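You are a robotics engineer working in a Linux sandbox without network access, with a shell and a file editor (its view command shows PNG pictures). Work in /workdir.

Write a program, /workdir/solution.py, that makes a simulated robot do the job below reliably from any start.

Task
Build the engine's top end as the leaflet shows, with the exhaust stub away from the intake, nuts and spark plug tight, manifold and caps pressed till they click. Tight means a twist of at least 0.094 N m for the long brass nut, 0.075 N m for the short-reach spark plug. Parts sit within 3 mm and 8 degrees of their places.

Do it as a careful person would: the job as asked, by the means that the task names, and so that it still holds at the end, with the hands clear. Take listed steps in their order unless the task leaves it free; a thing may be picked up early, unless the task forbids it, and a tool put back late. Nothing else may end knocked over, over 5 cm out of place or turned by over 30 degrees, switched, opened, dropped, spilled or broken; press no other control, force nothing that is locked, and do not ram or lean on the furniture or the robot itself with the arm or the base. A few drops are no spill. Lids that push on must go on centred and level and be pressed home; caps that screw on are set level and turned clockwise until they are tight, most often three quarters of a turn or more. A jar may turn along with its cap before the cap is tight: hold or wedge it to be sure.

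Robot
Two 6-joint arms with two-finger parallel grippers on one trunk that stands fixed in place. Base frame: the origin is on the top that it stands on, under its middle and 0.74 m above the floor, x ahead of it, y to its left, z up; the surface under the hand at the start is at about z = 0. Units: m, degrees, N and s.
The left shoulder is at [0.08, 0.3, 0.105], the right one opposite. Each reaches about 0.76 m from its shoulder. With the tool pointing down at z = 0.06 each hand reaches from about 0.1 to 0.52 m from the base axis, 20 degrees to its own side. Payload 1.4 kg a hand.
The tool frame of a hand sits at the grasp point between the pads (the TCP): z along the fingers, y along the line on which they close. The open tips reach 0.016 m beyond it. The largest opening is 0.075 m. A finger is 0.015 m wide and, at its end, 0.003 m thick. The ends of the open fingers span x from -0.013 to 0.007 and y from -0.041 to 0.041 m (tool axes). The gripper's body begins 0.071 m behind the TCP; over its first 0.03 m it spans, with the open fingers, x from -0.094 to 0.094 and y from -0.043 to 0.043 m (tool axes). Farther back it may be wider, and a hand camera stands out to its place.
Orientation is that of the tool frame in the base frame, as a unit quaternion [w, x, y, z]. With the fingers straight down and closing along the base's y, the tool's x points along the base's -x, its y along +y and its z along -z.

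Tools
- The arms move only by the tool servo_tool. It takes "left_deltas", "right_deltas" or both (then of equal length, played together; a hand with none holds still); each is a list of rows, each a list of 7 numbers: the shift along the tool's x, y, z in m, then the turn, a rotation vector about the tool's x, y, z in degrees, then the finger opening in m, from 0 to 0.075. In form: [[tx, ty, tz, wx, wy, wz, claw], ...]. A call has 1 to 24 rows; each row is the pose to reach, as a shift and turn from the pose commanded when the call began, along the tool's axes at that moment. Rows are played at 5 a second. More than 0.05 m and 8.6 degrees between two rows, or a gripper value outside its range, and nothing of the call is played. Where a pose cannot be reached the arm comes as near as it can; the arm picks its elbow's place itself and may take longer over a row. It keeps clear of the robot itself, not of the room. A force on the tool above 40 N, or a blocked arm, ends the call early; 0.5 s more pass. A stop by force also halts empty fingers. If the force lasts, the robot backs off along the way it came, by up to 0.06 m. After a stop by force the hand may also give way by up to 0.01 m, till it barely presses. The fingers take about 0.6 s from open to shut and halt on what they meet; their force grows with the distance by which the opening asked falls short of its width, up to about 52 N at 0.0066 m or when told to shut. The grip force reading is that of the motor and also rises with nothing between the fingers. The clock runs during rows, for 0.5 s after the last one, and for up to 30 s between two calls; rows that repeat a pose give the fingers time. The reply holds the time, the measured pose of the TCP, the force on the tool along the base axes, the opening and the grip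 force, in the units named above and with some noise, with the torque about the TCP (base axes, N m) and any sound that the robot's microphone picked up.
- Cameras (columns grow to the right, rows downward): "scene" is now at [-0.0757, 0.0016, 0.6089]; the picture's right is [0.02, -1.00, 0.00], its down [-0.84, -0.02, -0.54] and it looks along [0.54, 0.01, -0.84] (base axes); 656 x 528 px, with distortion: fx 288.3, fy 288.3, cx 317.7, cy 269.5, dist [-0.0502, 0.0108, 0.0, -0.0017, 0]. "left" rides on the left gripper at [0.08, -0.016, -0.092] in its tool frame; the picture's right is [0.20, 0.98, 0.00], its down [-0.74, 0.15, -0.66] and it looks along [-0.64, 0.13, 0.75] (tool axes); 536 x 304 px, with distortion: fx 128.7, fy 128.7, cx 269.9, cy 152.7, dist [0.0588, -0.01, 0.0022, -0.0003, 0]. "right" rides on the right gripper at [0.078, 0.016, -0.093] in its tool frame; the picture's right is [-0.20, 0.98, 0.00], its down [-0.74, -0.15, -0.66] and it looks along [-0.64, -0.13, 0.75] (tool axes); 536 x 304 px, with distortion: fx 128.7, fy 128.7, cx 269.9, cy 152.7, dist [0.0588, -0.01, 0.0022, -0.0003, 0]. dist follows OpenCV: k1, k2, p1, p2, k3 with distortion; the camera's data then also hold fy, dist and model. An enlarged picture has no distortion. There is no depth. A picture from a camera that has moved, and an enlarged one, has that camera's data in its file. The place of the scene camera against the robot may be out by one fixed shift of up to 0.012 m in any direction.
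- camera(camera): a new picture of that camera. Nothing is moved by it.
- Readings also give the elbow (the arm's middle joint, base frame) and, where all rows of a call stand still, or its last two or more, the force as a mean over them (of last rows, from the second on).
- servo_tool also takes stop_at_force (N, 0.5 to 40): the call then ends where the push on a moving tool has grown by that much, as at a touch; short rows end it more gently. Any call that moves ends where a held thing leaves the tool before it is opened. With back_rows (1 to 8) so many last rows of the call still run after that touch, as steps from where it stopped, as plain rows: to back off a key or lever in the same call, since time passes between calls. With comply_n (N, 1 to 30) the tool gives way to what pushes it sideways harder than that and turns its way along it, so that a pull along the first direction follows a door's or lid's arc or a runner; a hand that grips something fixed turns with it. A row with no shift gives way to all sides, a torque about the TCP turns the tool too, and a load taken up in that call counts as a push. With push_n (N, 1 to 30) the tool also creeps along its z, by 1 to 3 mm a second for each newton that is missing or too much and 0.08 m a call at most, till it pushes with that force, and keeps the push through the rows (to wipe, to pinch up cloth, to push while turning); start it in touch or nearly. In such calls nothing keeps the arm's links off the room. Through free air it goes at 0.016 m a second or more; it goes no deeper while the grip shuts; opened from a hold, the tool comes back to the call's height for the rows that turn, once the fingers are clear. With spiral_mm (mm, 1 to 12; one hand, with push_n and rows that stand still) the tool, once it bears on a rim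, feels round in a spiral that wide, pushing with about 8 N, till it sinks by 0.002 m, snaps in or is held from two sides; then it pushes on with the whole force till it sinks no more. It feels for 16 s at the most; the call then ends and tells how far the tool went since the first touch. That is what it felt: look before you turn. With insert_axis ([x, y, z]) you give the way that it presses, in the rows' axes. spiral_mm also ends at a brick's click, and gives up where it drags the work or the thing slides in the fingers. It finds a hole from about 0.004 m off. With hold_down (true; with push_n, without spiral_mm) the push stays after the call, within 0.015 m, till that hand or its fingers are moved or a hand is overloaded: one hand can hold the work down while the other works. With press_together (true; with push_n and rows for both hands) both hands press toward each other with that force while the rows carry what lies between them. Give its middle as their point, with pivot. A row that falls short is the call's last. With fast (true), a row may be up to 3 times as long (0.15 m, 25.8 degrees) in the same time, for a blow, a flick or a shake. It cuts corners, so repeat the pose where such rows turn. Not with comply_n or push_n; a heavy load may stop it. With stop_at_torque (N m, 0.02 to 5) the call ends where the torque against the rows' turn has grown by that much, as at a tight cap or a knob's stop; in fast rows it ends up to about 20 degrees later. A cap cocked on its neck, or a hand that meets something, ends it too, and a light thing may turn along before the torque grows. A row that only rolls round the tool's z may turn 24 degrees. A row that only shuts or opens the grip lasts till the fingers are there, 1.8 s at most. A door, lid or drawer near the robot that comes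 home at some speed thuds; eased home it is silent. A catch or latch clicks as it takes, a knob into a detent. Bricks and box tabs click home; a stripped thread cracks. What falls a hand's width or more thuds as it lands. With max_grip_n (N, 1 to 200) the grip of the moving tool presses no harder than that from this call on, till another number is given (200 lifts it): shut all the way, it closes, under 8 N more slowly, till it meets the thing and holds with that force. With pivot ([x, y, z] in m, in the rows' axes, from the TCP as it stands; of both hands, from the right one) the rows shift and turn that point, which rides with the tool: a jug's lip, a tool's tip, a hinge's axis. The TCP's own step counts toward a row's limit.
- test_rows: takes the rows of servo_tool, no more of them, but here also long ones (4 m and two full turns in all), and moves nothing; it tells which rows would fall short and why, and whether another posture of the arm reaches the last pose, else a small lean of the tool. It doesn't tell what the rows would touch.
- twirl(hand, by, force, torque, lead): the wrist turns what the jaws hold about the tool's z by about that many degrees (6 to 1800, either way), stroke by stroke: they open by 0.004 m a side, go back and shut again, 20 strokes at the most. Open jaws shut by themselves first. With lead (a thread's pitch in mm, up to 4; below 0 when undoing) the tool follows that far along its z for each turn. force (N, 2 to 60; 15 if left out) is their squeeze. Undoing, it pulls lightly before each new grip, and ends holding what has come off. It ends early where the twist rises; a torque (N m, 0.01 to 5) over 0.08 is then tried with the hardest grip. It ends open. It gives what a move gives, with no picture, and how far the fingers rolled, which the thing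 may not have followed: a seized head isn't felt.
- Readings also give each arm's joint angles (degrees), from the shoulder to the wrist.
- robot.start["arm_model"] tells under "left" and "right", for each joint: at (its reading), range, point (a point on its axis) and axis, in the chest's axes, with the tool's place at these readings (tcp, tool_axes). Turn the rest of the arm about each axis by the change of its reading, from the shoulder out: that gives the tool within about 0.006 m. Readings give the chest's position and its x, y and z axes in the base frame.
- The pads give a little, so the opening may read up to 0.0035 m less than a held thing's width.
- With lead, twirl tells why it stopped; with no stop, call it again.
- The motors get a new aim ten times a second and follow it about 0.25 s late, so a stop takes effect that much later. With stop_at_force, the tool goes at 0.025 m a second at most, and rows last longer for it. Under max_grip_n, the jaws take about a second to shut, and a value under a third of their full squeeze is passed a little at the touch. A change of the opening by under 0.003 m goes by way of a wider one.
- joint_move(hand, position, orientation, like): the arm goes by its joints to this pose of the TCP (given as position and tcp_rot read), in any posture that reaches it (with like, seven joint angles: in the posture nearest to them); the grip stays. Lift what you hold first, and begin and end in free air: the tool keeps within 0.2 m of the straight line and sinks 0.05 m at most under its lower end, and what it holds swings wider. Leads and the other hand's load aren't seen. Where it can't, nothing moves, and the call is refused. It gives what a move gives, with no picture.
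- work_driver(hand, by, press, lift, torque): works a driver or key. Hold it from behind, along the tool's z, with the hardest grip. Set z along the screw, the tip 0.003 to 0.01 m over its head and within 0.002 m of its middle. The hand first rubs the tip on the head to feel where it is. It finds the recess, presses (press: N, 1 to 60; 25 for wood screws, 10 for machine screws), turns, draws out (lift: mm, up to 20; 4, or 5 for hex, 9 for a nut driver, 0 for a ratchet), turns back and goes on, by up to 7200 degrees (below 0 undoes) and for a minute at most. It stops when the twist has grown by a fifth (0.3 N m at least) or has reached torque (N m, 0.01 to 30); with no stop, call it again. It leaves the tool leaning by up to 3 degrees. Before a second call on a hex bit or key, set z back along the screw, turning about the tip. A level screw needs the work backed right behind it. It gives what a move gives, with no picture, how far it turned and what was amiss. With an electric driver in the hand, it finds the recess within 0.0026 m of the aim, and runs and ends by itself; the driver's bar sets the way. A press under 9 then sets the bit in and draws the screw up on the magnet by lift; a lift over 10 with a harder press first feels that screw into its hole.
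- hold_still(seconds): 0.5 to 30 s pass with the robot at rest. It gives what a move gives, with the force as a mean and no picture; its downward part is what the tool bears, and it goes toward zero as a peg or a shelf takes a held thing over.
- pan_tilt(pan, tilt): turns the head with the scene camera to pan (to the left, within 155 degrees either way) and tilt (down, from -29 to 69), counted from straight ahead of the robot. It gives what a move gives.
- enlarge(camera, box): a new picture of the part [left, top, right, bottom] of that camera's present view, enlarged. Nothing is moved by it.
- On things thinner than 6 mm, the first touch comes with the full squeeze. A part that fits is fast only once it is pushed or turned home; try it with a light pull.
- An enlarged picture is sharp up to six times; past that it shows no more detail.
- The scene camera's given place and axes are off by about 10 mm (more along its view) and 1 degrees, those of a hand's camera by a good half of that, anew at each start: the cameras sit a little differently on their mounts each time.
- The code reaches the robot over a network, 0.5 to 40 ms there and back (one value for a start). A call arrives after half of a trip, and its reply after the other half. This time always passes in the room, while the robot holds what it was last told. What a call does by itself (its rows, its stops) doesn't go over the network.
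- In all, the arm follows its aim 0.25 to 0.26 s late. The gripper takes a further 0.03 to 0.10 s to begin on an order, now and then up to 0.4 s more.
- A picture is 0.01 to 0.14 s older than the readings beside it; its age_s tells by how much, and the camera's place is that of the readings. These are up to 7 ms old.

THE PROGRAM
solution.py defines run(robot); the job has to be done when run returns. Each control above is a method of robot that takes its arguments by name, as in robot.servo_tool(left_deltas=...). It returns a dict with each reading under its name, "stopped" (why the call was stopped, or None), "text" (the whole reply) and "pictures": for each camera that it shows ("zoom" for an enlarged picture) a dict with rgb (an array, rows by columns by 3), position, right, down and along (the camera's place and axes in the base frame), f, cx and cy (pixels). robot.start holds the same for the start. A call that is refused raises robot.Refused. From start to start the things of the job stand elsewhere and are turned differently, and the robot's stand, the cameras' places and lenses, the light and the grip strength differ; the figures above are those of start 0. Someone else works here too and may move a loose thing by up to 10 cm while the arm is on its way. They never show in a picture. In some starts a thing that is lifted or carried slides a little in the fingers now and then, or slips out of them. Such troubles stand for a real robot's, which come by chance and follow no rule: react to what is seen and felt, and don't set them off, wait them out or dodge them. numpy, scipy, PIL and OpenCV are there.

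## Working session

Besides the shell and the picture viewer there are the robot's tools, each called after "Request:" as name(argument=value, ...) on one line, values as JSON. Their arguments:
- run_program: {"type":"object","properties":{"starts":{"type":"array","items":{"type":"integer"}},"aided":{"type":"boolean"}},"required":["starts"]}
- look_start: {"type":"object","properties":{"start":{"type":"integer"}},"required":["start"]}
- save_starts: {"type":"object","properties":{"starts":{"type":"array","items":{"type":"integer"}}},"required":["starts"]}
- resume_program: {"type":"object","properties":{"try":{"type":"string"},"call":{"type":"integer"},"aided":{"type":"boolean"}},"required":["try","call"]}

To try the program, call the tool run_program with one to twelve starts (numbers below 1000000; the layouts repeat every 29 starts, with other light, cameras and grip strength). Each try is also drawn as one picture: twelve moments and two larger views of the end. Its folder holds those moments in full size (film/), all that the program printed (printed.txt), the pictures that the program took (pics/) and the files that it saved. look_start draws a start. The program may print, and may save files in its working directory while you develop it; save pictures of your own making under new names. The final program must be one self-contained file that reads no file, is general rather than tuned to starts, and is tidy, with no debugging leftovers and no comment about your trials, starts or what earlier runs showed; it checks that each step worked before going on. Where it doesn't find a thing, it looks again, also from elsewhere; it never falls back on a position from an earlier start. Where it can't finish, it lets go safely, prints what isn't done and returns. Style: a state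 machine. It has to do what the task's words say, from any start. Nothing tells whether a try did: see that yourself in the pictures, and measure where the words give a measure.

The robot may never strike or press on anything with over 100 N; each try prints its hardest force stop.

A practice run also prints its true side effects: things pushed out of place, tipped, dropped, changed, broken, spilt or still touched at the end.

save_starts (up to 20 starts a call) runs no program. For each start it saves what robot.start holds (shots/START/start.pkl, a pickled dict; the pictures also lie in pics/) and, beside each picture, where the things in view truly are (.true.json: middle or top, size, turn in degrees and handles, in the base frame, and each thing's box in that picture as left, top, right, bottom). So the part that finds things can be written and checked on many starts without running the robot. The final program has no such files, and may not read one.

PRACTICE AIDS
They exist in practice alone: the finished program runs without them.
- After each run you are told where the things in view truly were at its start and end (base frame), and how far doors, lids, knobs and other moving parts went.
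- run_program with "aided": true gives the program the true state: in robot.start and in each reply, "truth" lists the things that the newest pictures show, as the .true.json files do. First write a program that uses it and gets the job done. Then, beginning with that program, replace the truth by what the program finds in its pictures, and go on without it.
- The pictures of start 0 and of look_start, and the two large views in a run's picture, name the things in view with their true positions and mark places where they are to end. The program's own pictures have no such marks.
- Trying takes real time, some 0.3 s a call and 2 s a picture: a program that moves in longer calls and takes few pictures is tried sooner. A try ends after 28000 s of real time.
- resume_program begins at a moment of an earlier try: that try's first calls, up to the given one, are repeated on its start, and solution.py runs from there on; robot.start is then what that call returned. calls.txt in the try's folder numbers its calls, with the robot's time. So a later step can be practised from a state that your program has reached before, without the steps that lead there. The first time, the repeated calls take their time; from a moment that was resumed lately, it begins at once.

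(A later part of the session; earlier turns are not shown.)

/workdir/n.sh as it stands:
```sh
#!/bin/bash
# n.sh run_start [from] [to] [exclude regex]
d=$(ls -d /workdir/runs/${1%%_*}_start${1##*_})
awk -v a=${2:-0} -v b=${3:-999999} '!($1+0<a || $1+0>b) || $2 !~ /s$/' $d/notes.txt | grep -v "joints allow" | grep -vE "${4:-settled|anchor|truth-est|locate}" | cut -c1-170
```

```bash
cd /workdir; ./n.sh 011_0 42 999 "settled|anchor|truth|==|plan|inspect"; ./n.sh 011_29 42 999 "settled|anchor|==|plan|inspect"; ./n.sh 011_58 42
```

```text
44 49s refind dowel 0.67 [-0.73 -0.00 -0.63 -0.17 -0.04 -10.3] z -0.63
52 56s closed 8.10 [-0.57 -0.14 -1.36 0.28 -0.02 0.31]
53 57s placing 0.85 -0.00 0.00
57 60s both 0.51 [-1.04 -0.01 -0.16 -0.21 -0.53 -0.08]
61 64s peck [0.61 -0.16 93.3 -0.27 -0.19 0.07] sunk 5.24
62 65s lower 0 [0.51 0.07 79.4 -0.25 -0.27 0.09]
63 66s lower 0 [0.42 0.04 65.6 -0.47 0.09 0.08]
64 67s lower 0 [0.45 -0.10 49.7 -0.63 0.33 0.15]
65 68s lower 0 [0.88 -0.01 33.0 -0.58 0.25 0.15]
66 70s lower 0 [0.90 -0.09 18.5 -0.48 0.08 0.16]
67 71s lower 0 [0.94 0.18 4.91 -0.32 -0.24 0.11]
68 72s lower 0 [0.77 0.01 -0.50 -0.24 -0.37 0.11]
69 73s released [0.77 0.01 -0.50 -0.24 -0.37 0.11]
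71 75s check dowel 0.50 [0.45 -0.32 1.52 0.17 -1.00 0.01]
73 79s refind dowel 0.63 [-4.25 3.31 0.53 -0.04 0.02 -3.07] z 0.53
80 84s closed 8.10 [0.07 -0.94 2.06 0.23 0.52 -0.05]
81 86s placing 1.11 -150.00 0.00
86 93s both 0.69 [2.13 -0.44 -4.37 0.45 1.42 0.15]
89 96s peck [1.21 -0.38 94.4 -0.32 -0.10 -0.02] sunk 4.10
90 97s lower 0 [2.18 0.29 93.1 1.54 -0.99 -0.01]
91 100s lower 1 [5.94 -1.81 86.3 -0.15 -0.73 -0.43]
92 102s lower 0 [5.55 -1.55 69.9 -0.62 -0.58 -0.37]
93 103s lower 0 [5.16 -1.53 54.7 -0.65 -0.69 -0.38]
94 104s lower 0 [5.50 -1.35 39.5 -0.55 -0.73 -0.37]
95 105s lower 0 [5.62 -1.70 25.6 -0.54 -0.73 -0.37]
96 106s lower 0 [5.54 -1.69 13.1 -0.37 -0.82 -0.33]
97 108s lower 0 [5.49 -1.68 2.01 -0.08 -0.93 -0.30]
98 108s lower 0 [5.51 -1.87 -0.07 -0.09 -1.02 -0.27]
99 110s released [5.51 -1.87 -0.07 -0.09 -1.02 -0.27]
101 112s check dowel 0.19 [-0.33 -0.14 4.53 -0.26 -0.39 -0.03]
105 122s refind base gasket 0.78 [-0.36 0.62 0.42 0.10 0.06 0.02] z 17.92
112 128s closed 56.90 [0.51 0.81 -0.78 -0.07 -0.06 0.08]
113 130s placing 2.54 90.00 32.00
117 134s both 0.64 [-0.04 -0.07 -0.28 -0.46 0.33 0.38]
121 138s peck [1.42 0.16 89.0 0.56 0.17 0.04] sunk 5.01
122 139s lower 0 [1.59 -0.08 73.9 0.61 0.25 0.11]
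123 140s lower 0 [1.68 -0.13 59.5 0.69 0.33 0.10]
124 141s lower 0 [1.90 -0.24 44.8 0.69 0.37 0.22]
125 142s lower 0 [1.51 0.39 31.7 0.60 0.29 0.22]
126 143s released [1.51 0.39 31.7 0.60 0.29 0.22]
128 145s check base gasket 0.49 [-0.21 0.35 1.07 -0.42 0.45 -0.18]
131 153s refind cylinder 0.81 [0.64 -0.63 -0.46 -0.23 -0.18 -0.02] z -0.46
137 158s closed 57.80 [-1.54 0.66 -0.11 -0.08 -0.47 0.29]
138 160s placing 1.40 90.00 0.00
142 165s both 0.66 [-0.22 -0.10 -0.07 0.16 0.09 0.08]
146 169s peck [-2.12 -2.91 79.3 -2.68 1.78 -0.51] sunk 13.67
147 170s lower 0 [-2.14 -2.84 75.6 -0.37 -0.58 -0.55]
148 171s lower 0 [-2.39 -2.27 75.4 -0.10 -0.81 -0.54]
149 174s lower 1 [-1.97 -3.30 61.8 -2.17 1.03 -0.31]
150 175s lower 0 [-1.58 -3.28 38.0 -2.39 1.30 -0.41]
151 177s lower 0 [-0.09 -2.14 19.1 -1.80 0.56 -0.40]
152 178s lower 0 [-1.70 -0.12 17.3 0.02 -0.40 -0.13]
153 181s lower 1 [-0.95 -0.63 17.9 -0.14 -0.05 -0.36]
154 184s lower 2 [-1.12 -0.36 17.9 -0.09 -0.14 -0.31]
155 188s lower 3 [-1.12 -0.49 17.8 -0.06 0.04 -0.33]
156 191s lower 4 [-1.15 -0.44 17.7 0.09 0.05 -0.33]
157 194s lower 5 [-1.09 -0.42 17.7 0.09 0.20 -0.28]
158 197s lower 6 [-1.09 -0.50 17.6 0.01 0.07 -0.16]
158 197s STUCK
159 198s released [-1.09 -0.50 17.6 0.01 0.07 -0.16]
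161 200s check cylinder 0.31 [-0.82 0.16 1.42 0.61 1.52 0.26]
164 208s refind head gasket 0.78 [0.27 0.35 -0.82 -0.09 0.09 0.11] z 17.37
170 213s closed 56.90 [0.84 0.44 -0.90 -0.09 -0.23 -0.09]
171 215s placing 0.51 90.00 0.00
175 218s both 0.70 [0.30 0.07 -0.02 0.10 0.33 0.02]
179 222s peck [0.33 1.47 32.5 0.65 0.65 -0.09] sunk 4.54
180 223s lower 0 [0.63 1.28 23.3 -0.07 -0.02 -0.10]
181 224s lower 0 [0.60 1.33 22.4 -1.02 -0.89 -0.11]
182 227s lower 1 [-0.04 0.39 22.9 -0.42 -0.32 -0.06]
183 230s lower 2 [0.89 1.69 23.3 -0.51 -0.07 -0.07]
184 233s lower 3 [0.54 0.68 23.5 -0.33 -0.25 0.05]
185 236s lower 4 [1.21 1.23 23.3 -0.28 -0.30 -0.01]
186 239s lower 5 [0.73 0.90 23.1 -0.46 -0.44 0.12]
187 242s lower 6 [0.46 0.54 23.1 -0.29 -0.46 0.05]
187 242s STUCK
188 244s released [0.46 0.54 23.1 -0.29 -0.46 0.05]
190 245s check head gasket 0.30 [-1.03 0.20 0.26 -0.37 1.20 0.12]
193 252s refind head 0.74 [-2.75 0.34 -0.56 0.11 0.12 -0.23] z -0.56
199 258s closed 57.60 [1.51 0.02 3.33 0.02 -0.16 0.03]
200 259s placing 1.28 -90.00 0.00
205 266s both 0.64 [0.56 0.11 -0.32 -0.20 -0.13 -0.05]
209 269s peck [-0.78 0.16 30.2 1.16 0.79 0.04] sunk 5.81
210 271s lower 0 [-0.96 0.29 19.6 0.32 0.09 0.01]
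211 272s lower 0 [-1.22 0.13 19.8 -0.75 -0.81 0.17]
212 275s lower 1 [-2.27 -0.41 19.4 0.45 0.11 -0.08]
213 278s lower 2 [-1.62 -0.04 19.4 0.20 -0.11 0.11]
214 281s lower 3 [-1.75 -0.04 19.8 0.11 -0.15 0.32]
215 284s lower 4 [-0.82 0.43 19.2 0.17 -0.37 0.40]
216 288s lower 5 [-0.80 0.27 19.0 0.51 -0.23 0.30]
217 291s lower 6 [-1.53 0.20 19.5 0.20 -0.40 0.33]
217 291s STUCK
218 292s released [-1.53 0.20 19.5 0.20 -0.40 0.33]
220 293s check head 0.24 [0.08 0.17 -0.17 0.20 0.82 -0.90]
222 298s refind washer 0.48 [-0.38 -0.34 0.69 0.02 -0.08 -2.73] z 9.69
227 303s closed 0.00 [2.79 0.27 4.68 -0.20 0.33 0.08]
227 303s Traceback (most recent call last):
  File "solution.py", line 1843, in run
    b.work(State.WAKE)
    ~~~~~~^^^^^^^^^^^^
  File "solution.py", line 1699, in work
    state = getattr(self, state.value)()
  File "solution.py", line 1765, in take
    raise Setback("the fingers missed the part")
<run_path>.Setback: the fingers missed the part

44 48s refind reed valve 0.67 [0.61 -0.03 -0.90 0.05 -0.10 -16.5] z 8.09
44 48s    truth-est [-1.04 -0.03 1.61] z [0.01 0.04] tilt 0 yaw 134.00
51 54s closed 19.10 [-0.06 0.82 -0.88 -0.00 -0.21 -0.07]
52 56s placing 0.07 0.00 0.00
56 58s both 0.62 [0.59 -0.06 -1.30 0.12 -1.93 0.02]
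56 58s    truth-est [-1.16 0.54 0.26] z [0.09 0.12] tilt 0 yaw 111.00
56 58s    truth-est [-1.16 0.54 0.26] z [0.09 0.12] tilt 0 yaw 111.00
60 62s peck [0.85 -0.51 15.7 -0.05 -0.10 0.03] sunk 4.34
61 63s lower 0 [0.45 0.59 10.7 0.56 -0.36 0.03]
62 64s lower 0 [0.35 0.98 10.5 0.69 -0.40 -0.07]
63 67s lower 1 [0.39 0.31 10.9 0.67 -0.35 -0.33]
64 70s lower 2 [0.12 0.55 10.9 0.66 -0.34 -0.34]
65 73s lower 3 [0.14 0.33 11.1 0.51 -0.29 -0.34]
66 76s lower 4 [0.32 0.08 11.0 0.42 -0.24 -0.22]
67 79s lower 5 [0.08 0.26 11.1 0.50 -0.29 -0.23]
68 82s lower 6 [0.15 0.25 10.8 0.41 -0.24 -0.23]
68 82s STUCK
69 83s released [0.15 0.25 10.8 0.41 -0.24 -0.23]
71 84s check reed valve 0.66 [1.06 -0.22 -0.62 -0.32 -1.22 -0.00]
71 84s    truth-est [-1.15 0.53 1.82] z [0.06 0.10] tilt 0 yaw 88.00
73 87s refind manifold 0.65 [-0.50 -0.01 0.50 -0.07 0.05 0.31] z 0.50
79 92s closed 27.40 [-0.09 0.20 -0.64 0.27 0.11 0.12]
80 94s placing 0.07 -15.00 0.00
84 96s both 0.65 [0.53 -0.31 0.22 0.67 0.64 -0.00]
88 100s peck [-0.49 -0.16 6.37 -0.33 0.39 0.21] sunk 3.13
89 105s stir [0.97 -1.39 5.96 0.18 0.36 0.02] sunk 3.54
90 106s press 4 [0.77 -1.12 5.30 0.22 0.41 -0.09] [2.10 1.20 3.70]
91 107s !! ['heard: snap'] {'heard': 'snap'}
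91 107s press 8 [0.71 -1.05 0.53 -0.25 0.92 -0.10] [1.50 3.10 6.70]
92 108s press 12 [0.42 -1.20 -0.94 -0.43 0.76 -0.10] [-0.20 1.50 13.2]
93 109s press 16 [0.45 -1.05 -1.38 -0.31 0.54 -0.09] [-1.30 0.80 14.2]
94 110s press 20 [0.53 -1.14 -1.80 -0.43 0.42 -0.09] [0.10 -1.40 18.3]
95 110s press 25 [-0.36 -1.84 -3.31 -0.48 0.49 -0.09] [1.00 0.90 26.1]
96 111s press 30 [-0.86 -2.20 -5.31 -0.62 0.66 -0.16] [0.10 0.70 27.8]
98 114s released [0.31 -0.17 0.24 0.19 -0.02 -0.28]
100 115s check manifold 0.59 [-0.18 -0.14 1.33 -0.12 -0.21 0.26]
102 119s refind red cap 0.68 [-0.70 1.09 1.62 -0.08 -0.03 2.31] z 1.62
106 123s closed 33.70 [0.10 -0.63 -0.09 0.06 0.01 -0.20]
107 124s placing 0.07 60.00 0.00
111 127s both 0.69 [0.36 0.09 -0.17 0.00 1.48 0.00]
114 130s peck [-0.76 0.16 6.45 0.03 0.38 -0.12] sunk 3.05
115 135s stir [-0.62 -0.11 4.80 0.22 0.12 -0.13] sunk 4.70
116 136s press 4 [-0.51 -0.05 3.79 0.16 0.05 -0.13] [1.40 0.90 4.50]
117 137s !! ['heard: snap'] {'heard': 'snap'}
117 137s press 8 [-0.46 -0.11 1.95 0.06 0.15 -0.13] [3.80 4.00 11.7]
118 138s press 12 [-1.15 0.16 0.87 -0.01 -0.00 -0.02] [2.50 0.70 13.5]
119 139s press 16 [-1.38 0.23 0.24 0.09 -0.13 -0.02] [0.20 -1.60 15.1]
120 140s press 20 [-1.30 0.29 -0.16 0.10 -0.14 -0.02] [1.70 -0.30 19.9]
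121 141s press 25 [-1.92 -0.20 -1.26 -0.28 0.33 -0.04] [1.60 0.60 24.3]
122 142s !! ['heard: pop'] {'heard': 'pop'}
122 142s press 30 [-2.30 -0.60 -4.52 -0.41 0.48 -0.11] [1.90 2.10 29.8]
124 146s released [-1.12 0.76 1.63 0.50 -0.21 -0.17]
126 146s check red cap 0.70 [-0.82 -0.13 1.54 0.02 0.95 0.04]
42 44s == CHOOSE 
50 52s touch left 0 20 0 1.96
51 53s touch left 0 20 -3 1.74
52 54s touch left 0 20 -6 1.47
53 54s seen 1.67
61 61s touch left 25 20 0 1.70
62 62s touch left 25 20 -3 1.71
63 63s touch left 25 20 -6 1.45
64 63s seen 1.73
70 68s touch left -25 20 0 3.21
71 70s touch left -25 20 -3 2.78
72 70s touch left -25 20 -6 2.41
73 70s seen 2.55
80 76s touch left 0 60 0 1.88
81 77s touch left 0 60 -3 1.80
82 78s touch left 0 60 -6 1.67
83 78s seen 1.65
90 88s touch right 0 20 0 0.94
91 89s touch right 0 20 -3 0.64
92 90s touch right 0 20 -6 0.43
93 90s seen 0.94
96 93s !! ["right hand out of reach, approached as far as the arm can: row 1 (row 1: the arm would meet the robot's body; short by 0.015 m and 0.0 degrees)"] {'right hand
97 93s !! ["right hand out of reach, approached as far as the arm can: row 1 (row 1: the arm would meet the robot's body; short by 0.004 m and 0.0 degrees)"] {'right hand
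102 96s !! ["right hand out of reach, approached as far as the arm can: row 2 (row 2: the arm would meet the robot's body; short by 0.004 m and 0.0 degrees)"] {'right han
102 96s touch right 25 20 0 46.39
103 97s touch right 25 20 -3 45.74
104 98s !! ["right hand out of reach, approached as far as the arm can: row 2 (row 2: the arm would meet the robot's body; short by 0.003 m and 0.0 degrees)"] {'right han
104 98s touch right 25 20 -6 45.79
105 98s seen 45.82
107 101s !! ['right hand out of reach, approached as far as the arm can: row 10 (row 10: joint 4 at its end (1 is at the shoulder); short by 0.002 m and 5.0 degrees)'] {'
107 101s Traceback (most recent call last):
  File "solution.py", line 1844, in run
    if DEV.start >= 58: touch(b)
                        ~~~~~^^^
  File "solution.py", line 1830, in touch
    arm.travel(arm.told(facing(arm, np.array(P, float), 0, 70, lean)), claw=w)
    ~~~~~~~~~~^^^^^^^^^^^^^^^^^^^^^^^^^^^^^^^^^^^^^^^^^^^^^^^^^^^^^^^^^^^^^^^^
  File "solution.py", line 1224, in travel
    raise Setback("the arm didn't get where it was sent")
<run_path>.Setback: the arm didn't get where it was sent
```

```bash
cd /workdir && ls && wc -l src/*.py dev/*.py
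```

```text
build.py
dev
ed.py
kin0.py
lt.py
marks
mk.py
mont.py
mp.py
n.sh
pics
runs
shots
solution.py
src
start0
tmp
   218 src/a_geometry.py
   216 src/b_shapes.py
   165 src/c_vision.py
   158 src/d_kinematics.py
   106 src/e_world.py
   154 src/f_seeing.py
   184 src/g_robot.py
   207 src/h_planning.py
    89 src/i_surveying.py
   103 src/j_handling.py
   163 src/k_builder.py
    22 dev/ba1.py
    24 dev/ba2.py
    39 dev/ba3.py
    36 dev/ba4.py
    50 dev/bal.py
    83 dev/base0.py
    23 dev/cal1.py
    21 dev/cal2.py
    18 dev/cal3.py
    13 dev/cal4.py
    39 dev/cal5.py
    12 dev/cal6.py
    37 dev/cal7.py
    47 dev/cal8.py
    19 dev/cfg.py
    15 dev/d1.py
    31 dev/d2.py
    31 dev/du.py
    19 dev/f1.py
    53 dev/f2.py
    62 dev/header.py
     7 dev/jt.py
    17 dev/mos.py
     8 dev/p0.py
    20 dev/p1.py
    53 dev/pf.py
    40 dev/sc.py
     5 dev/t1.py
    15 dev/t2.py
  2622 total
```

```bash
cd /workdir && cat src/a_geometry.py src/b_shapes.py
```

```text
"""Builds the top end of the engine. Lengths are in millimetres, angles in degrees."""
import copy
import enum
import itertools
import math

import cv2
import numpy as np

cv2.setNumThreads(1)


# ---------------------------------------------------------------- poses

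def rot(vector):
    """The rotation matrix of a rotation vector."""
    return cv2.Rodrigues(np.radians(np.asarray(vector, float)))[0]


def rotvec(R):
    return np.degrees(cv2.Rodrigues(np.ascontiguousarray(R[:3, :3]))[0][:, 0])


def pose(R=None, p=(0, 0, 0)):
    T = np.eye(4)
    T[:3, 3] = p
    if R is not None:
        T[:3, :3] = R[:3, :3]
    return T


def shift(x=0.0, y=0.0, z=0.0):
    return pose(None, (x, y, z))


def turn(axis, angle):
    """A turn about the x, y or z axis (0, 1, 2)."""
    i, j = (axis + 1) % 3, (axis + 2) % 3
    T = np.eye(4)
    T[i, i] = T[j, j] = math.cos(math.radians(angle))
    T[j, i] = math.sin(math.radians(angle))
    T[i, j] = -T[j, i]
    return T


def inv(T):
    return pose(T[:3, :3].T, -T[:3, :3].T @ T[:3, 3])


def apply(T, points):
    return np.asarray(points) @ T[:3, :3].T + T[:3, 3]


def unit(v):
    return v / (np.linalg.norm(v, axis=-1, keepdims=True) + 1e-12)


def norm(v):
    return float(np.linalg.norm(v))


def nudged(T, step):
    """T shifted by step[:3] and turned about its own origin by step[3:], both in outer axes."""
    return pose(rot(step[3:6]) @ T[:3, :3], T[:3, 3] + step[:3])


def about(T, middle):
    """The poses that small steps about a point of it give to a frame, as a function of the step."""
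    centred, back = T @ shift(*middle), shift(*-np.asarray(middle))
    return lambda x: nudged(centred, x) @ back


def gap(A, B):
    """The step that nudges A onto B."""
    return np.r_[B[:3, 3] - A[:3, 3], rotvec(B[:3, :3] @ A[:3, :3].T)]


def spread_in(T, deviations):
    """The covariance of a step with these deviations along and about the axes of a pose."""
    axes = np.kron(np.eye(2), T[:3, :3]) * deviations
    return axes @ axes.T


def yaw_of(T):
    return math.degrees(math.atan2(T[1, 0] - T[0, 1], T[0, 0] + T[1, 1]))


def tilt_of(T):
    return math.degrees(math.acos(max(-1.0, min(1.0, T[2, 2]))))


def wrap(angle, period=360.0):
    return (angle + period / 2) % period - period / 2


# ---------------------------------------------------------------- shapes

def circle(radius, z, sides=24):
    a = (np.arange(sides) + 0.5) * 2 * np.pi / sides
    return np.c_[radius * np.cos(a), radius * np.sin(a), np.full(sides, z)]


def oblong(length, width, z, corner=0.0):
    arc = np.radians([0, 22.5, 45, 67.5, 90] if corner else [45])
    points = [(sx * (length / 2 - corner) + corner * math.cos(a), sy * (width / 2 - corner) + corner * math.sin(a), z)
              for k, (sx, sy) in enumerate(((1, 1), (-1, 1), (-1, -1), (1, -1))) for a in arc + k * np.pi / 2]
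    return np.array(points)


class Shape:
    """Four-cornered faces, and points along their edges with the normals on either side."""

    def __init__(self, faces, edges):
        self.faces = faces
        self.normals = unit(np.cross(faces[:, 2] - faces[:, 0], faces[:, 3] - faces[:, 1]))
        self.edges = edges

    def __add__(self, other):
        return Shape(np.concatenate([self.faces, other.faces]), np.concatenate([self.edges, other.edges]))

    def __radd__(self, other):
        return self

    def moved(self, T):
        edges = self.edges @ T[:3, :3].T
        edges[:, 0] += T[:3, 3]
        faces = apply(T, self.faces)
        return Shape(faces if np.linalg.det(T) > 0 else faces[:, ::-1], edges)

    def at(self, x=0.0, y=0.0, z=0.0):
        return self.moved(shift(x, y, z))

    def where(self, keep):
        """The same body with only those edge points for which keep(x, y, z) holds."""
        return Shape(self.faces, self.edges[keep(*self.edges[:, 0].T)])

    def dots(self, spacing):
        """Points all over the skin, about that far apart."""
        points = [self.faces.reshape(-1, 3)]
        for a, b, c, d in self.faces:
            u = np.linspace(0, 1, 2 + int(max(norm(b - a), norm(c - d)) / spacing))[:, None, None]
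            v = np.linspace(0, 1, 2 + int(max(norm(d - a), norm(c - b)) / spacing))[:, None]
            points.append(((a + u * (b - a)) * (1 - v) + (d + u * (c - d)) * v).reshape(-1, 3))
        points = np.concatenate(points)
        return points[np.unique(np.floor(points / (0.75 * spacing)), axis=0, return_index=True)[1]]


def loft(rings, step=2.5):
    """The skin over anticlockwise rings that run up the outside of a body."""
    rings = np.array(rings, float)
    after = np.roll(rings, -1, 1)
    faces = np.stack([rings[:-1], after[:-1], after[1:], rings[1:]], 2)
    normals = unit(np.cross(faces[:, :, 2] - faces[:, :, 0], faces[:, :, 3] - faces[:, :, 1]))
    first = 0 if np.allclose(rings[0], rings[-1]) else 1
    lines = [np.stack([rings[:-1], after[:-1], np.roll(normals, 1, 0), normals], 2)[first:],
             np.stack([rings[:-1], rings[1:], np.roll(normals, 1, 1), normals], 2)]
    lines = np.concatenate([each.reshape(-1, 4, 3) for each in lines])
    lines = lines[(lines[:, 2] * lines[:, 3]).sum(1) < 0.9995]
    counts = np.ceil(np.linalg.norm(lines[:, 1] - lines[:, 0], axis=1) / step).astype(int)
    edges = np.repeat(lines, counts, 0)
    along = np.concatenate([(np.arange(n) + 0.5) / n for n in counts])
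    edges[:, 1] -= edges[:, 0]
    edges[:, 0] += along[:, None] * edges[:, 1]
    edges[:, 1] = unit(edges[:, 1])
    return Shape(faces.reshape(-1, 4, 3), edges)


def lathe(profile, sides=24, step=2.5):
    return loft([circle(r, z, sides) for r, z in profile], step)


def prism(ring, top, step=2.5):
    up = np.array([0, 0, top - ring[0, 2]])
    middle = np.broadcast_to(ring.mean(0), ring.shape)
    return loft([middle, ring, ring + up, middle + up], step)


def block(length, width, bottom, top, corner=0.0, step=2.5):
    return prism(oblong(length, width, bottom, corner), top, step)


def rim(ring, step=2.5):
    """The edge of a hole in a face that looks up."""
    edges = prism(ring - (0, 0, 1), ring[0, 2], step).edges
    edges = edges[edges[:, 0, 2] > ring[0, 2] - 0.01]
    edges[:, 2], edges[:, 3] = (0, 0, 1), (0, 0, 0.5)
    return Shape(np.zeros((0, 4, 3)), edges)


def hidden(points, eye, bodies, slack=0.7):
    """Which of the points lie behind one of the bodies, each a (shape, pose), as seen from the eye."""
    rays = (points - eye).astype(np.float32)
    rays *= 1 - slack / np.linalg.norm(rays, axis=1, keepdims=True)
    covered = np.zeros(len(points), bool)
    for shape, T in bodies:
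        faces = shape.faces - apply(inv(T), eye)
        depth = (faces[:, 0] * shape.normals).sum(1)
        front = depth < 0
        faces = faces[front]
        own = rays @ T[:3, :3].astype(np.float32)
        inside = own @ (shape.normals[front] / depth[front, None]).T.astype(np.float32) > 1
        walls = np.cross(faces, np.roll(faces, -1, 1)).astype(np.float32)
        for k in range(4):
            inside &= own @ walls[:, k].T <= 0
        covered |= inside.any(1)
    return covered


def outline(shape, T, eye, others=(), most=500):
    """The edge points of a shape that show from the eye, and their directions, in the shape's frame."""
    point, along, first, second = shape.edges.transpose(1, 0, 2)
    sight = apply(inv(T), eye) - point
    a, b = (first * sight).sum(1) > 0, (second * sight).sum(1) > 0
    chosen = np.flatnonzero((a != b) | (a & ((first * second).sum(1) < 0.85)))
    if len(chosen) > most:
        chosen = chosen[np.linspace(0, len(chosen) - 1, most).astype(int)]
    chosen = chosen[~hidden(apply(T, point[chosen]), eye, [(shape, T), *others])]
    return point[chosen], along[chosen]


# ---------------------------------------------------------------- the bench
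# Its frame lies on the table under the bore: x away from the robot, the intake toward -y.

DECK, STUD_TOP, INTAKE_TOP, INTAKE_Y = 84.0, 178.0, 79.5, -82.0
STUDS = ((20, -26), (-20, 26), (20, 26), (-20, -26))
CORNERS = tuple(itertools.product((-1, 1), repeat=2))


def crankcase():
    crank = shift(z=43.8) @ turn(1, -90)
    pieces = [block(124, 190, 0, 8, step=4).at(0, -25),
              block(58.2, 78.2, 78, DECK, 7).where(lambda x, y, z: z > 83),
              block(52.3, 74.7, 8, 78, 4),
              lathe([(16.5, DECK), (16.5, 119.5), (14.5, 121.2), (0, 121.2)], 32),
              (lathe([(22, 56), (22, 73.5), (17.8, 73.5), (17.8, INTAKE_TOP), (0, INTAKE_TOP)], 32)
               + rim(oblong(17.4, 23.6, INTAKE_TOP))).at(0, INTAKE_Y),
              block(41.5, 105, 8, 56, 5).at(0, -52.5).where(lambda x, y, z: z < 52),
              lathe([(0, -51.4), (32.5, -51.4), (32.5, -36), (0, -36)], 32).moved(crank),
              lathe([(31.1, 26), (31.1, 33), (0, 33)], 32).moved(crank),
              lathe([(13.7, 33), (13.7, 41), (0, 41)]).moved(crank),
              lathe([(5.5, 41), (5.5, 56), (0, 56)], 12).moved(crank)]
    pieces += [prism(circle(6.2, 8, 6), 12).at(51.2 * a, 84.2 * b - 25).where(lambda x, y, z: z > 11.9)
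               for a, b in CORNERS]
    stud = lathe([(3, DECK), (3, STUD_TOP - 1.8), (2, STUD_TOP), (0, STUD_TOP)], 16, 1.5)
    return pieces + [stud.at(x, y).where(lambda x, y, z: abs(z - STUD_TOP + 1.8) > 0.1) for x, y in STUDS]


def boards():
    pieces = [block(7, 190, 9, 17).at(34.4, 230.4)]
    for x, y, length, width in ((-17.9, 230.4, 165, 220), (-7.8, -290.3, 185, 200)):
        pieces.append(block(length, width, 0, 9, step=3).at(x, y).where(lambda x, y, z: z > 8))
        pieces += [prism(circle(3.3, 9, 12), 10.4).at(x + a * (length / 2 - 7), y + b * (width / 2 - 7))
                   for a, b in CORNERS]
    pieces += [block(75, 5.8, 9, 17).at(-52.8, y) for y in (154.4, 196.6, 264.6, 306.8)]
    return pieces + [prism(circle(3, 9, 12), 15).at(-14.8, y) for y in (-220.7, -270.7)]


HOLDERS = ((50, -230.3, 13.4, 7.2, 21.5), (45, -350.4, 20.5, 14.2, 29.7))
RINGS = [lathe([(outer, 9), (outer, top), (inner, top), (inner, 9)]).at(x, y) for x, y, outer, inner, top in HOLDERS]
FIXTURES = crankcase() + boards()
ENGINE = sum(crankcase())
BENCH = sum(FIXTURES + RINGS)
NEIGHBOURS = [block(120, 220, 0, 100).at(372, 420), prism(circle(42, 0), 70).at(360, -408),
              prism(circle(58, 0), 85).at(68, 600), prism(circle(52, 0), 35).at(-58, 603),
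              block(2000, 100, 0, 2000, step=2000).at(0, -740), block(100, 2000, 0, 2000, step=2000).at(475, 0)]
TABLE = block(3000, 3000, -40, 0, step=3000)
LEAFLET = block(300, 427, -4, 0, step=10).at(150).moved(turn(1, -60)).where(lambda x, y, z: z > 1.732 * x - 0.1)
FOOTING = [lathe([(50, 0), (50, 8), (0, 8)], 32).where(lambda x, y, z: z > 7.9)] + [
    block(68, 200, 0, 2, 8).at(60, y).where(lambda x, y, z: (z > 1.9) & (abs(y) < 255)) for y in (-300, 300)]


# ---------------------------------------------------------------- the hand

def finger():
    """One finger in the tool's frame, with its pad on y = 0."""
    sections = ((-60, 8.0, -70.5, 4.4, 23.6, 2.6), (-49.0, 8.0, -65.5, 3.4, 23.6, 2.6), (-11.5, 5.3, -30.0, 0.8, 7.6, -0.5),
                (3.6, 5.5, -16.8, 0.0, 5.0, 0), (12.0, 5.5, -8.8, 0, 3.4, 0), (16, 5.5, -5.4, 0, 3.1, 0))
    rings = [np.array([(front - bevel, back, z), (rear, back, z), (rear, pad, z), (front, pad, z)])
             for z, front, rear, pad, back, bevel in sections]
    return loft(rings + [np.broadcast_to(rings[-1].mean(0), (4, 3))], 2).where(lambda x, y, z: z > -50)


FINGER = finger()
TIP = 16.0
FINGER_SKIN = np.r_[[p for p in FINGER.dots(3.0) if p[2] > 2], [p for p in FINGER.dots(6.0) if p[2] <= 2]]
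PALM = block(92, 88, -92, -61, step=100).at(-42)
PALM_SKIN = PALM.dots(10.0)
WRIST = PALM + prism(circle(40, -205, 8), -92, 200).at(-44) + block(80, 30, -112, -88, step=100).at(35)
LENS = block(40, 40, -28, -2, step=100)
LIMB = lathe([(0, -45), (45, -45), (45, 300), (0, 300)], 8, 400)
PEDESTAL = prism(circle(50, 0, 8), 140, 400)
POLE = loft([circle(20, 100, 8), circle(20, 550, 8) - (68, 0, 0)], 500) + prism(circle(52, 0, 8), 50, 400)


def fingers(opening):
    one = FINGER.at(0, opening / 2)
    return one + one.moved(np.diag([1.0, -1, 1, 1]))


def hand_skin(opening):
    one = FINGER_SKIN + (0, opening / 2, 0)
    return np.r_[one, one * (1, -1, 1), PALM_SKIN]


# ---------------------------------------------------------------- the parts

class Kind:
    """A sort of part. Its frame lies in the middle of its underside as it is fitted.

    tints: the least and most of its colour (see tint); holds: (width, bottom, top, depth) of the bands for the
    pads, the widest last; period: the turn about its axis that leaves it the same (0 if it is round); facets: the
    same for where it can be gripped; rests: the tilts about y at which it can lie; reversible: either end may go
    down."""

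    def __init__(self, name, shape, tints, holds, period=0, facets=None, rests=(0,), reversible=False, mass=0.01,
                 squeeze=200):
        self.name, self.shape, self.tints, self.holds, self.period = name, shape, np.array(tints), holds, period
        self.facets = period if facets is None else facets
        self.rests, self.reversible, self.mass, self.squeeze = rests, reversible, mass, squeeze
        self.corners = np.unique(shape.faces.reshape(-1, 3).round(2), axis=0)
        self.height = float(self.corners[:, 2].max())
        self.middle = np.array([0, 0, self.height / 2])
        self.radius = float(np.linalg.norm(self.corners - self.middle, axis=1).max())
        self.skin = shape.dots(max(4.0, self.radius / 7))
        self._sketches = {}

    def sketch(self, eye):
        """A rough outline as seen from an eye given in the part's frame."""
        key = tuple(np.round(6 * unit(eye - self.middle)))
        if key not in self._sketches:
            points, along = outline(self.shape, np.eye(4), self.middle + 300 * unit(np.array(key)), most=200)
            every = max(1, len(points) // 48)
            self._sketches[key] = points[::every], along[::every]
        return self._sketches[key]

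    def resting(self, x, y, level, yaw, tilt):
        """The pose in which the part lies on a level with its middle over (x, y)."""
        T = turn(2, yaw) @ turn(1, tilt) @ shift(*-self.middle)
        return shift(x, y, level - apply(T, self.corners)[:, 2].min()) @ T


def tube(outer, inner, height, bevel):
    return lathe([(inner, 0), (outer - bevel, 0), (outer, bevel), (outer, height - bevel), (outer - bevel, height),
                  (inner, height), (inner, 0)], 24, 1.2)


def cup(outer, inner, height):
    return lathe([(0, height - 2), (inner, height - 2), (inner, 0), (outer, 0), (outer, height - 1),
                  (outer - 1, height), (0, height)], 32, 2).where(lambda x, y, z: (z < 1) | (np.hypot(x, y) > inner + 0.2))


def stud_holes(radius, z):
    return sum(rim(circle(radius, z, 16)).at(y, x) for x, y in STUDS)


def gasket(bore, hole):
    return block(78, 58, 0, 1, 7) + rim(circle(bore, 1, 48)) + stud_holes(hole, 1)


def cylinder():
    return (block(78, 58, 0, 56, 7).where(lambda x, y, z: (z < 0.1) | (z > 55.9)) + rim(circle(17, 56, 48))
            + stud_holes(5.1, 56) + lathe([(9.5, 39), (9.5, 54), (0, 54)], step=1).moved(shift(z=21) @ turn(1, 90)))


def head():
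    bosses = sum(lathe([(7.8, 7), (7.8, 23.6), (3.5, 23.6), (3.5, 7)], 16).at(y, x) for x, y in STUDS)
    bosses += lathe([(13.2, 7), (13.2, 23.8), (7.2, 23.8), (7.2, 7)], 32)
    fins = sum(block(76, 1.6, 7, 22.4, step=8).at(0, 7.1 * k) for k in (-1.5, -0.5, 0.5, 1.5))
    return block(78, 58, 0, 7, 7) + (bosses + fins).where(lambda x, y, z: z > 22.3) + stud_holes(3.5, 0).moved(turn(0, 180))


def plug():
    return (lathe([(0, 0), (5.8, 0), (6.5, 0.7), (6.5, 10.5), (9.5, 10.5), (9.5, 20.3)], step=2)
            + prism(circle(12.1, 20.3, 6), 29.8, 2).moved(turn(2, 30))
            + lathe([(5.9, 29.8), (5.9, 60), (4.4, 62), (2.9, 62), (2.9, 68), (0, 68)], 16, 2))


def reed():
    wedge = loft([oblong(0, 0, 0), oblong(2.4, 22.3, 0), oblong(16.5, 22.3, 20)], 2)
    return wedge + lathe([(0, 20), (16, 20), (16, 22.7), (11, 22.7), (11, 35), (8.1, 35), (8.1, 22.7)], 32, 2)


def manifold():
    return lathe([(11.5, 17), (18.2, 11), (18.2, 0), (22, 0), (22, 13), (13.6, 19.5), (13.6, 34), (11.5, 34),
                  (11.5, 17)], 32).where(lambda x, y, z: (z < 0.1) | (z > 33.9) | (np.hypot(x, y) > np.interp(z, (11, 19.5), (21, 13))))


def nut():
    hole = rim(circle(3.2, 0, 16))
    return prism(circle(7.5, 0, 6), 18, 1.2).moved(turn(2, 30)) + hole.at(z=18) + hole.moved(turn(0, 180))


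METAL, BLACK = ((-0.7, -0.4, -0.6), (3, 0.0, -0.05)), ((-4, -0.5, -0.6), (-0.25, 0.0, -0.05))
DOWEL = Kind("dowel", tube(4.85, 3.4, 19, 0.5), BLACK, [(9.7, 0, 19, 10)], rests=(0, 90), reversible=True)
BASE_GASKET = Kind("base gasket", gasket(18.3, 5.2), ((-1, -1.2, -0.3), (1, -0.35, 0.3)), [(58, 0, 1, 6)], 180,
                   reversible=True, squeeze=25)
CYLINDER = Kind("cylinder", cylinder(), METAL, [(58, 0, 56, 20)], 360, 180, rests=(0, -90, 180), mass=0.25)
HEAD_GASKET = Kind("head gasket", gasket(17.2, 3.4), ((-1.5, -0.3, -0.5), (2, 0.8, 1)), [(58, 0, 1, 6)], 180,
                   reversible=True, squeeze=25)
HEAD = Kind("head", head(), BLACK, [(58, 0, 7, 6.5)], 180, rests=(0, 90, 180), mass=0.12)
WASHER = Kind("washer", tube(7.5, 3.4, 3, 0.4), METAL, [(15, 0, 3, 5)], rests=(0, 27), reversible=True)
NUT = Kind("nut", nut(), ((-1.5, -0.2, 0.2), (1, 0.4, 1.5)), [(13, 0, 18, 11)], 60, rests=(0, 90), reversible=True)
PLUG = Kind("spark plug", plug(), METAL, [(21, 20.3, 29.8, 11)], 60, rests=(0, 82, 98), mass=0.05)
SUPPRESSOR = Kind("suppressor cap", cup(10, 6.5, 43), ((-1.5, 0.2, 0.15), (1, 1.1, 1.5)), [(20, 0, 43, 18)],
                  rests=(0, 90, 180))
REED = Kind("reed valve", reed(), ((-1.5, -0.4, -0.6), METAL[1]), [(22, 22.7, 35, 8), (32, 20, 22.7, 6.5)], 180, 0,
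            rests=(0, 54, 112, 180))
MANIFOLD = Kind("manifold", manifold(), BLACK, [(27.2, 19.5, 34, 12), (44, 0, 13, 11)], rests=(0, 90, 112, 180))
DUST_CAP = Kind("red cap", cup(17.5, 14, 11.5), ((-1.5, 0.55, -0.5), (1, 2, 0.25)), [(35, 0, 11.5, 9)],
                rests=(0, 90, 180))


class Step:
    """A part's place on the engine, the height at which its underside first meets its guide, how it is made
    fast, and how far it may be left to slide down by itself."""

    def __init__(self, kind, place, entry, finish="lay", slide=0.0, yaw=90):
        self.kind, self.seat, self.finish, self.slide = kind, shift(*place) @ turn(2, yaw), finish, slide
        self.entry = entry - place[2]


STEPS = [*(Step(DOWEL, (x, y, 79.5), STUD_TOP, slide=45) for x, y in STUDS[:2]),
         Step(BASE_GASKET, (0, 0, DECK), STUD_TOP, slide=40),
         Step(CYLINDER, (0, 0, 85), STUD_TOP),
         Step(HEAD_GASKET, (0, 0, 141), STUD_TOP, slide=15),
         Step(HEAD, (0, 0, 142), STUD_TOP, slide=3),
         *(Step(WASHER, (x, y, 166), STUD_TOP, slide=4) for x, y in STUDS),
         *(Step(NUT, (x, y, 169), STUD_TOP, "screw") for x, y in STUDS),
         Step(PLUG, (0, 0, 155.5), 166, "screw"),
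         Step(SUPPRESSOR, (0, 0, 188), 223.5, "press"),
         Step(REED, (0, INTAKE_Y, 59.5), INTAKE_TOP, slide=5, yaw=0),
         Step(MANIFOLD, (0, INTAKE_Y, 73.5), 83, "press"),
         Step(DUST_CAP, (0, INTAKE_Y, 98), 107.5, "press")]
KINDS = (CYLINDER, HEAD, BASE_GASKET, HEAD_GASKET, MANIFOLD, DUST_CAP, SUPPRESSOR, PLUG, REED, NUT, WASHER, DOWEL)
```

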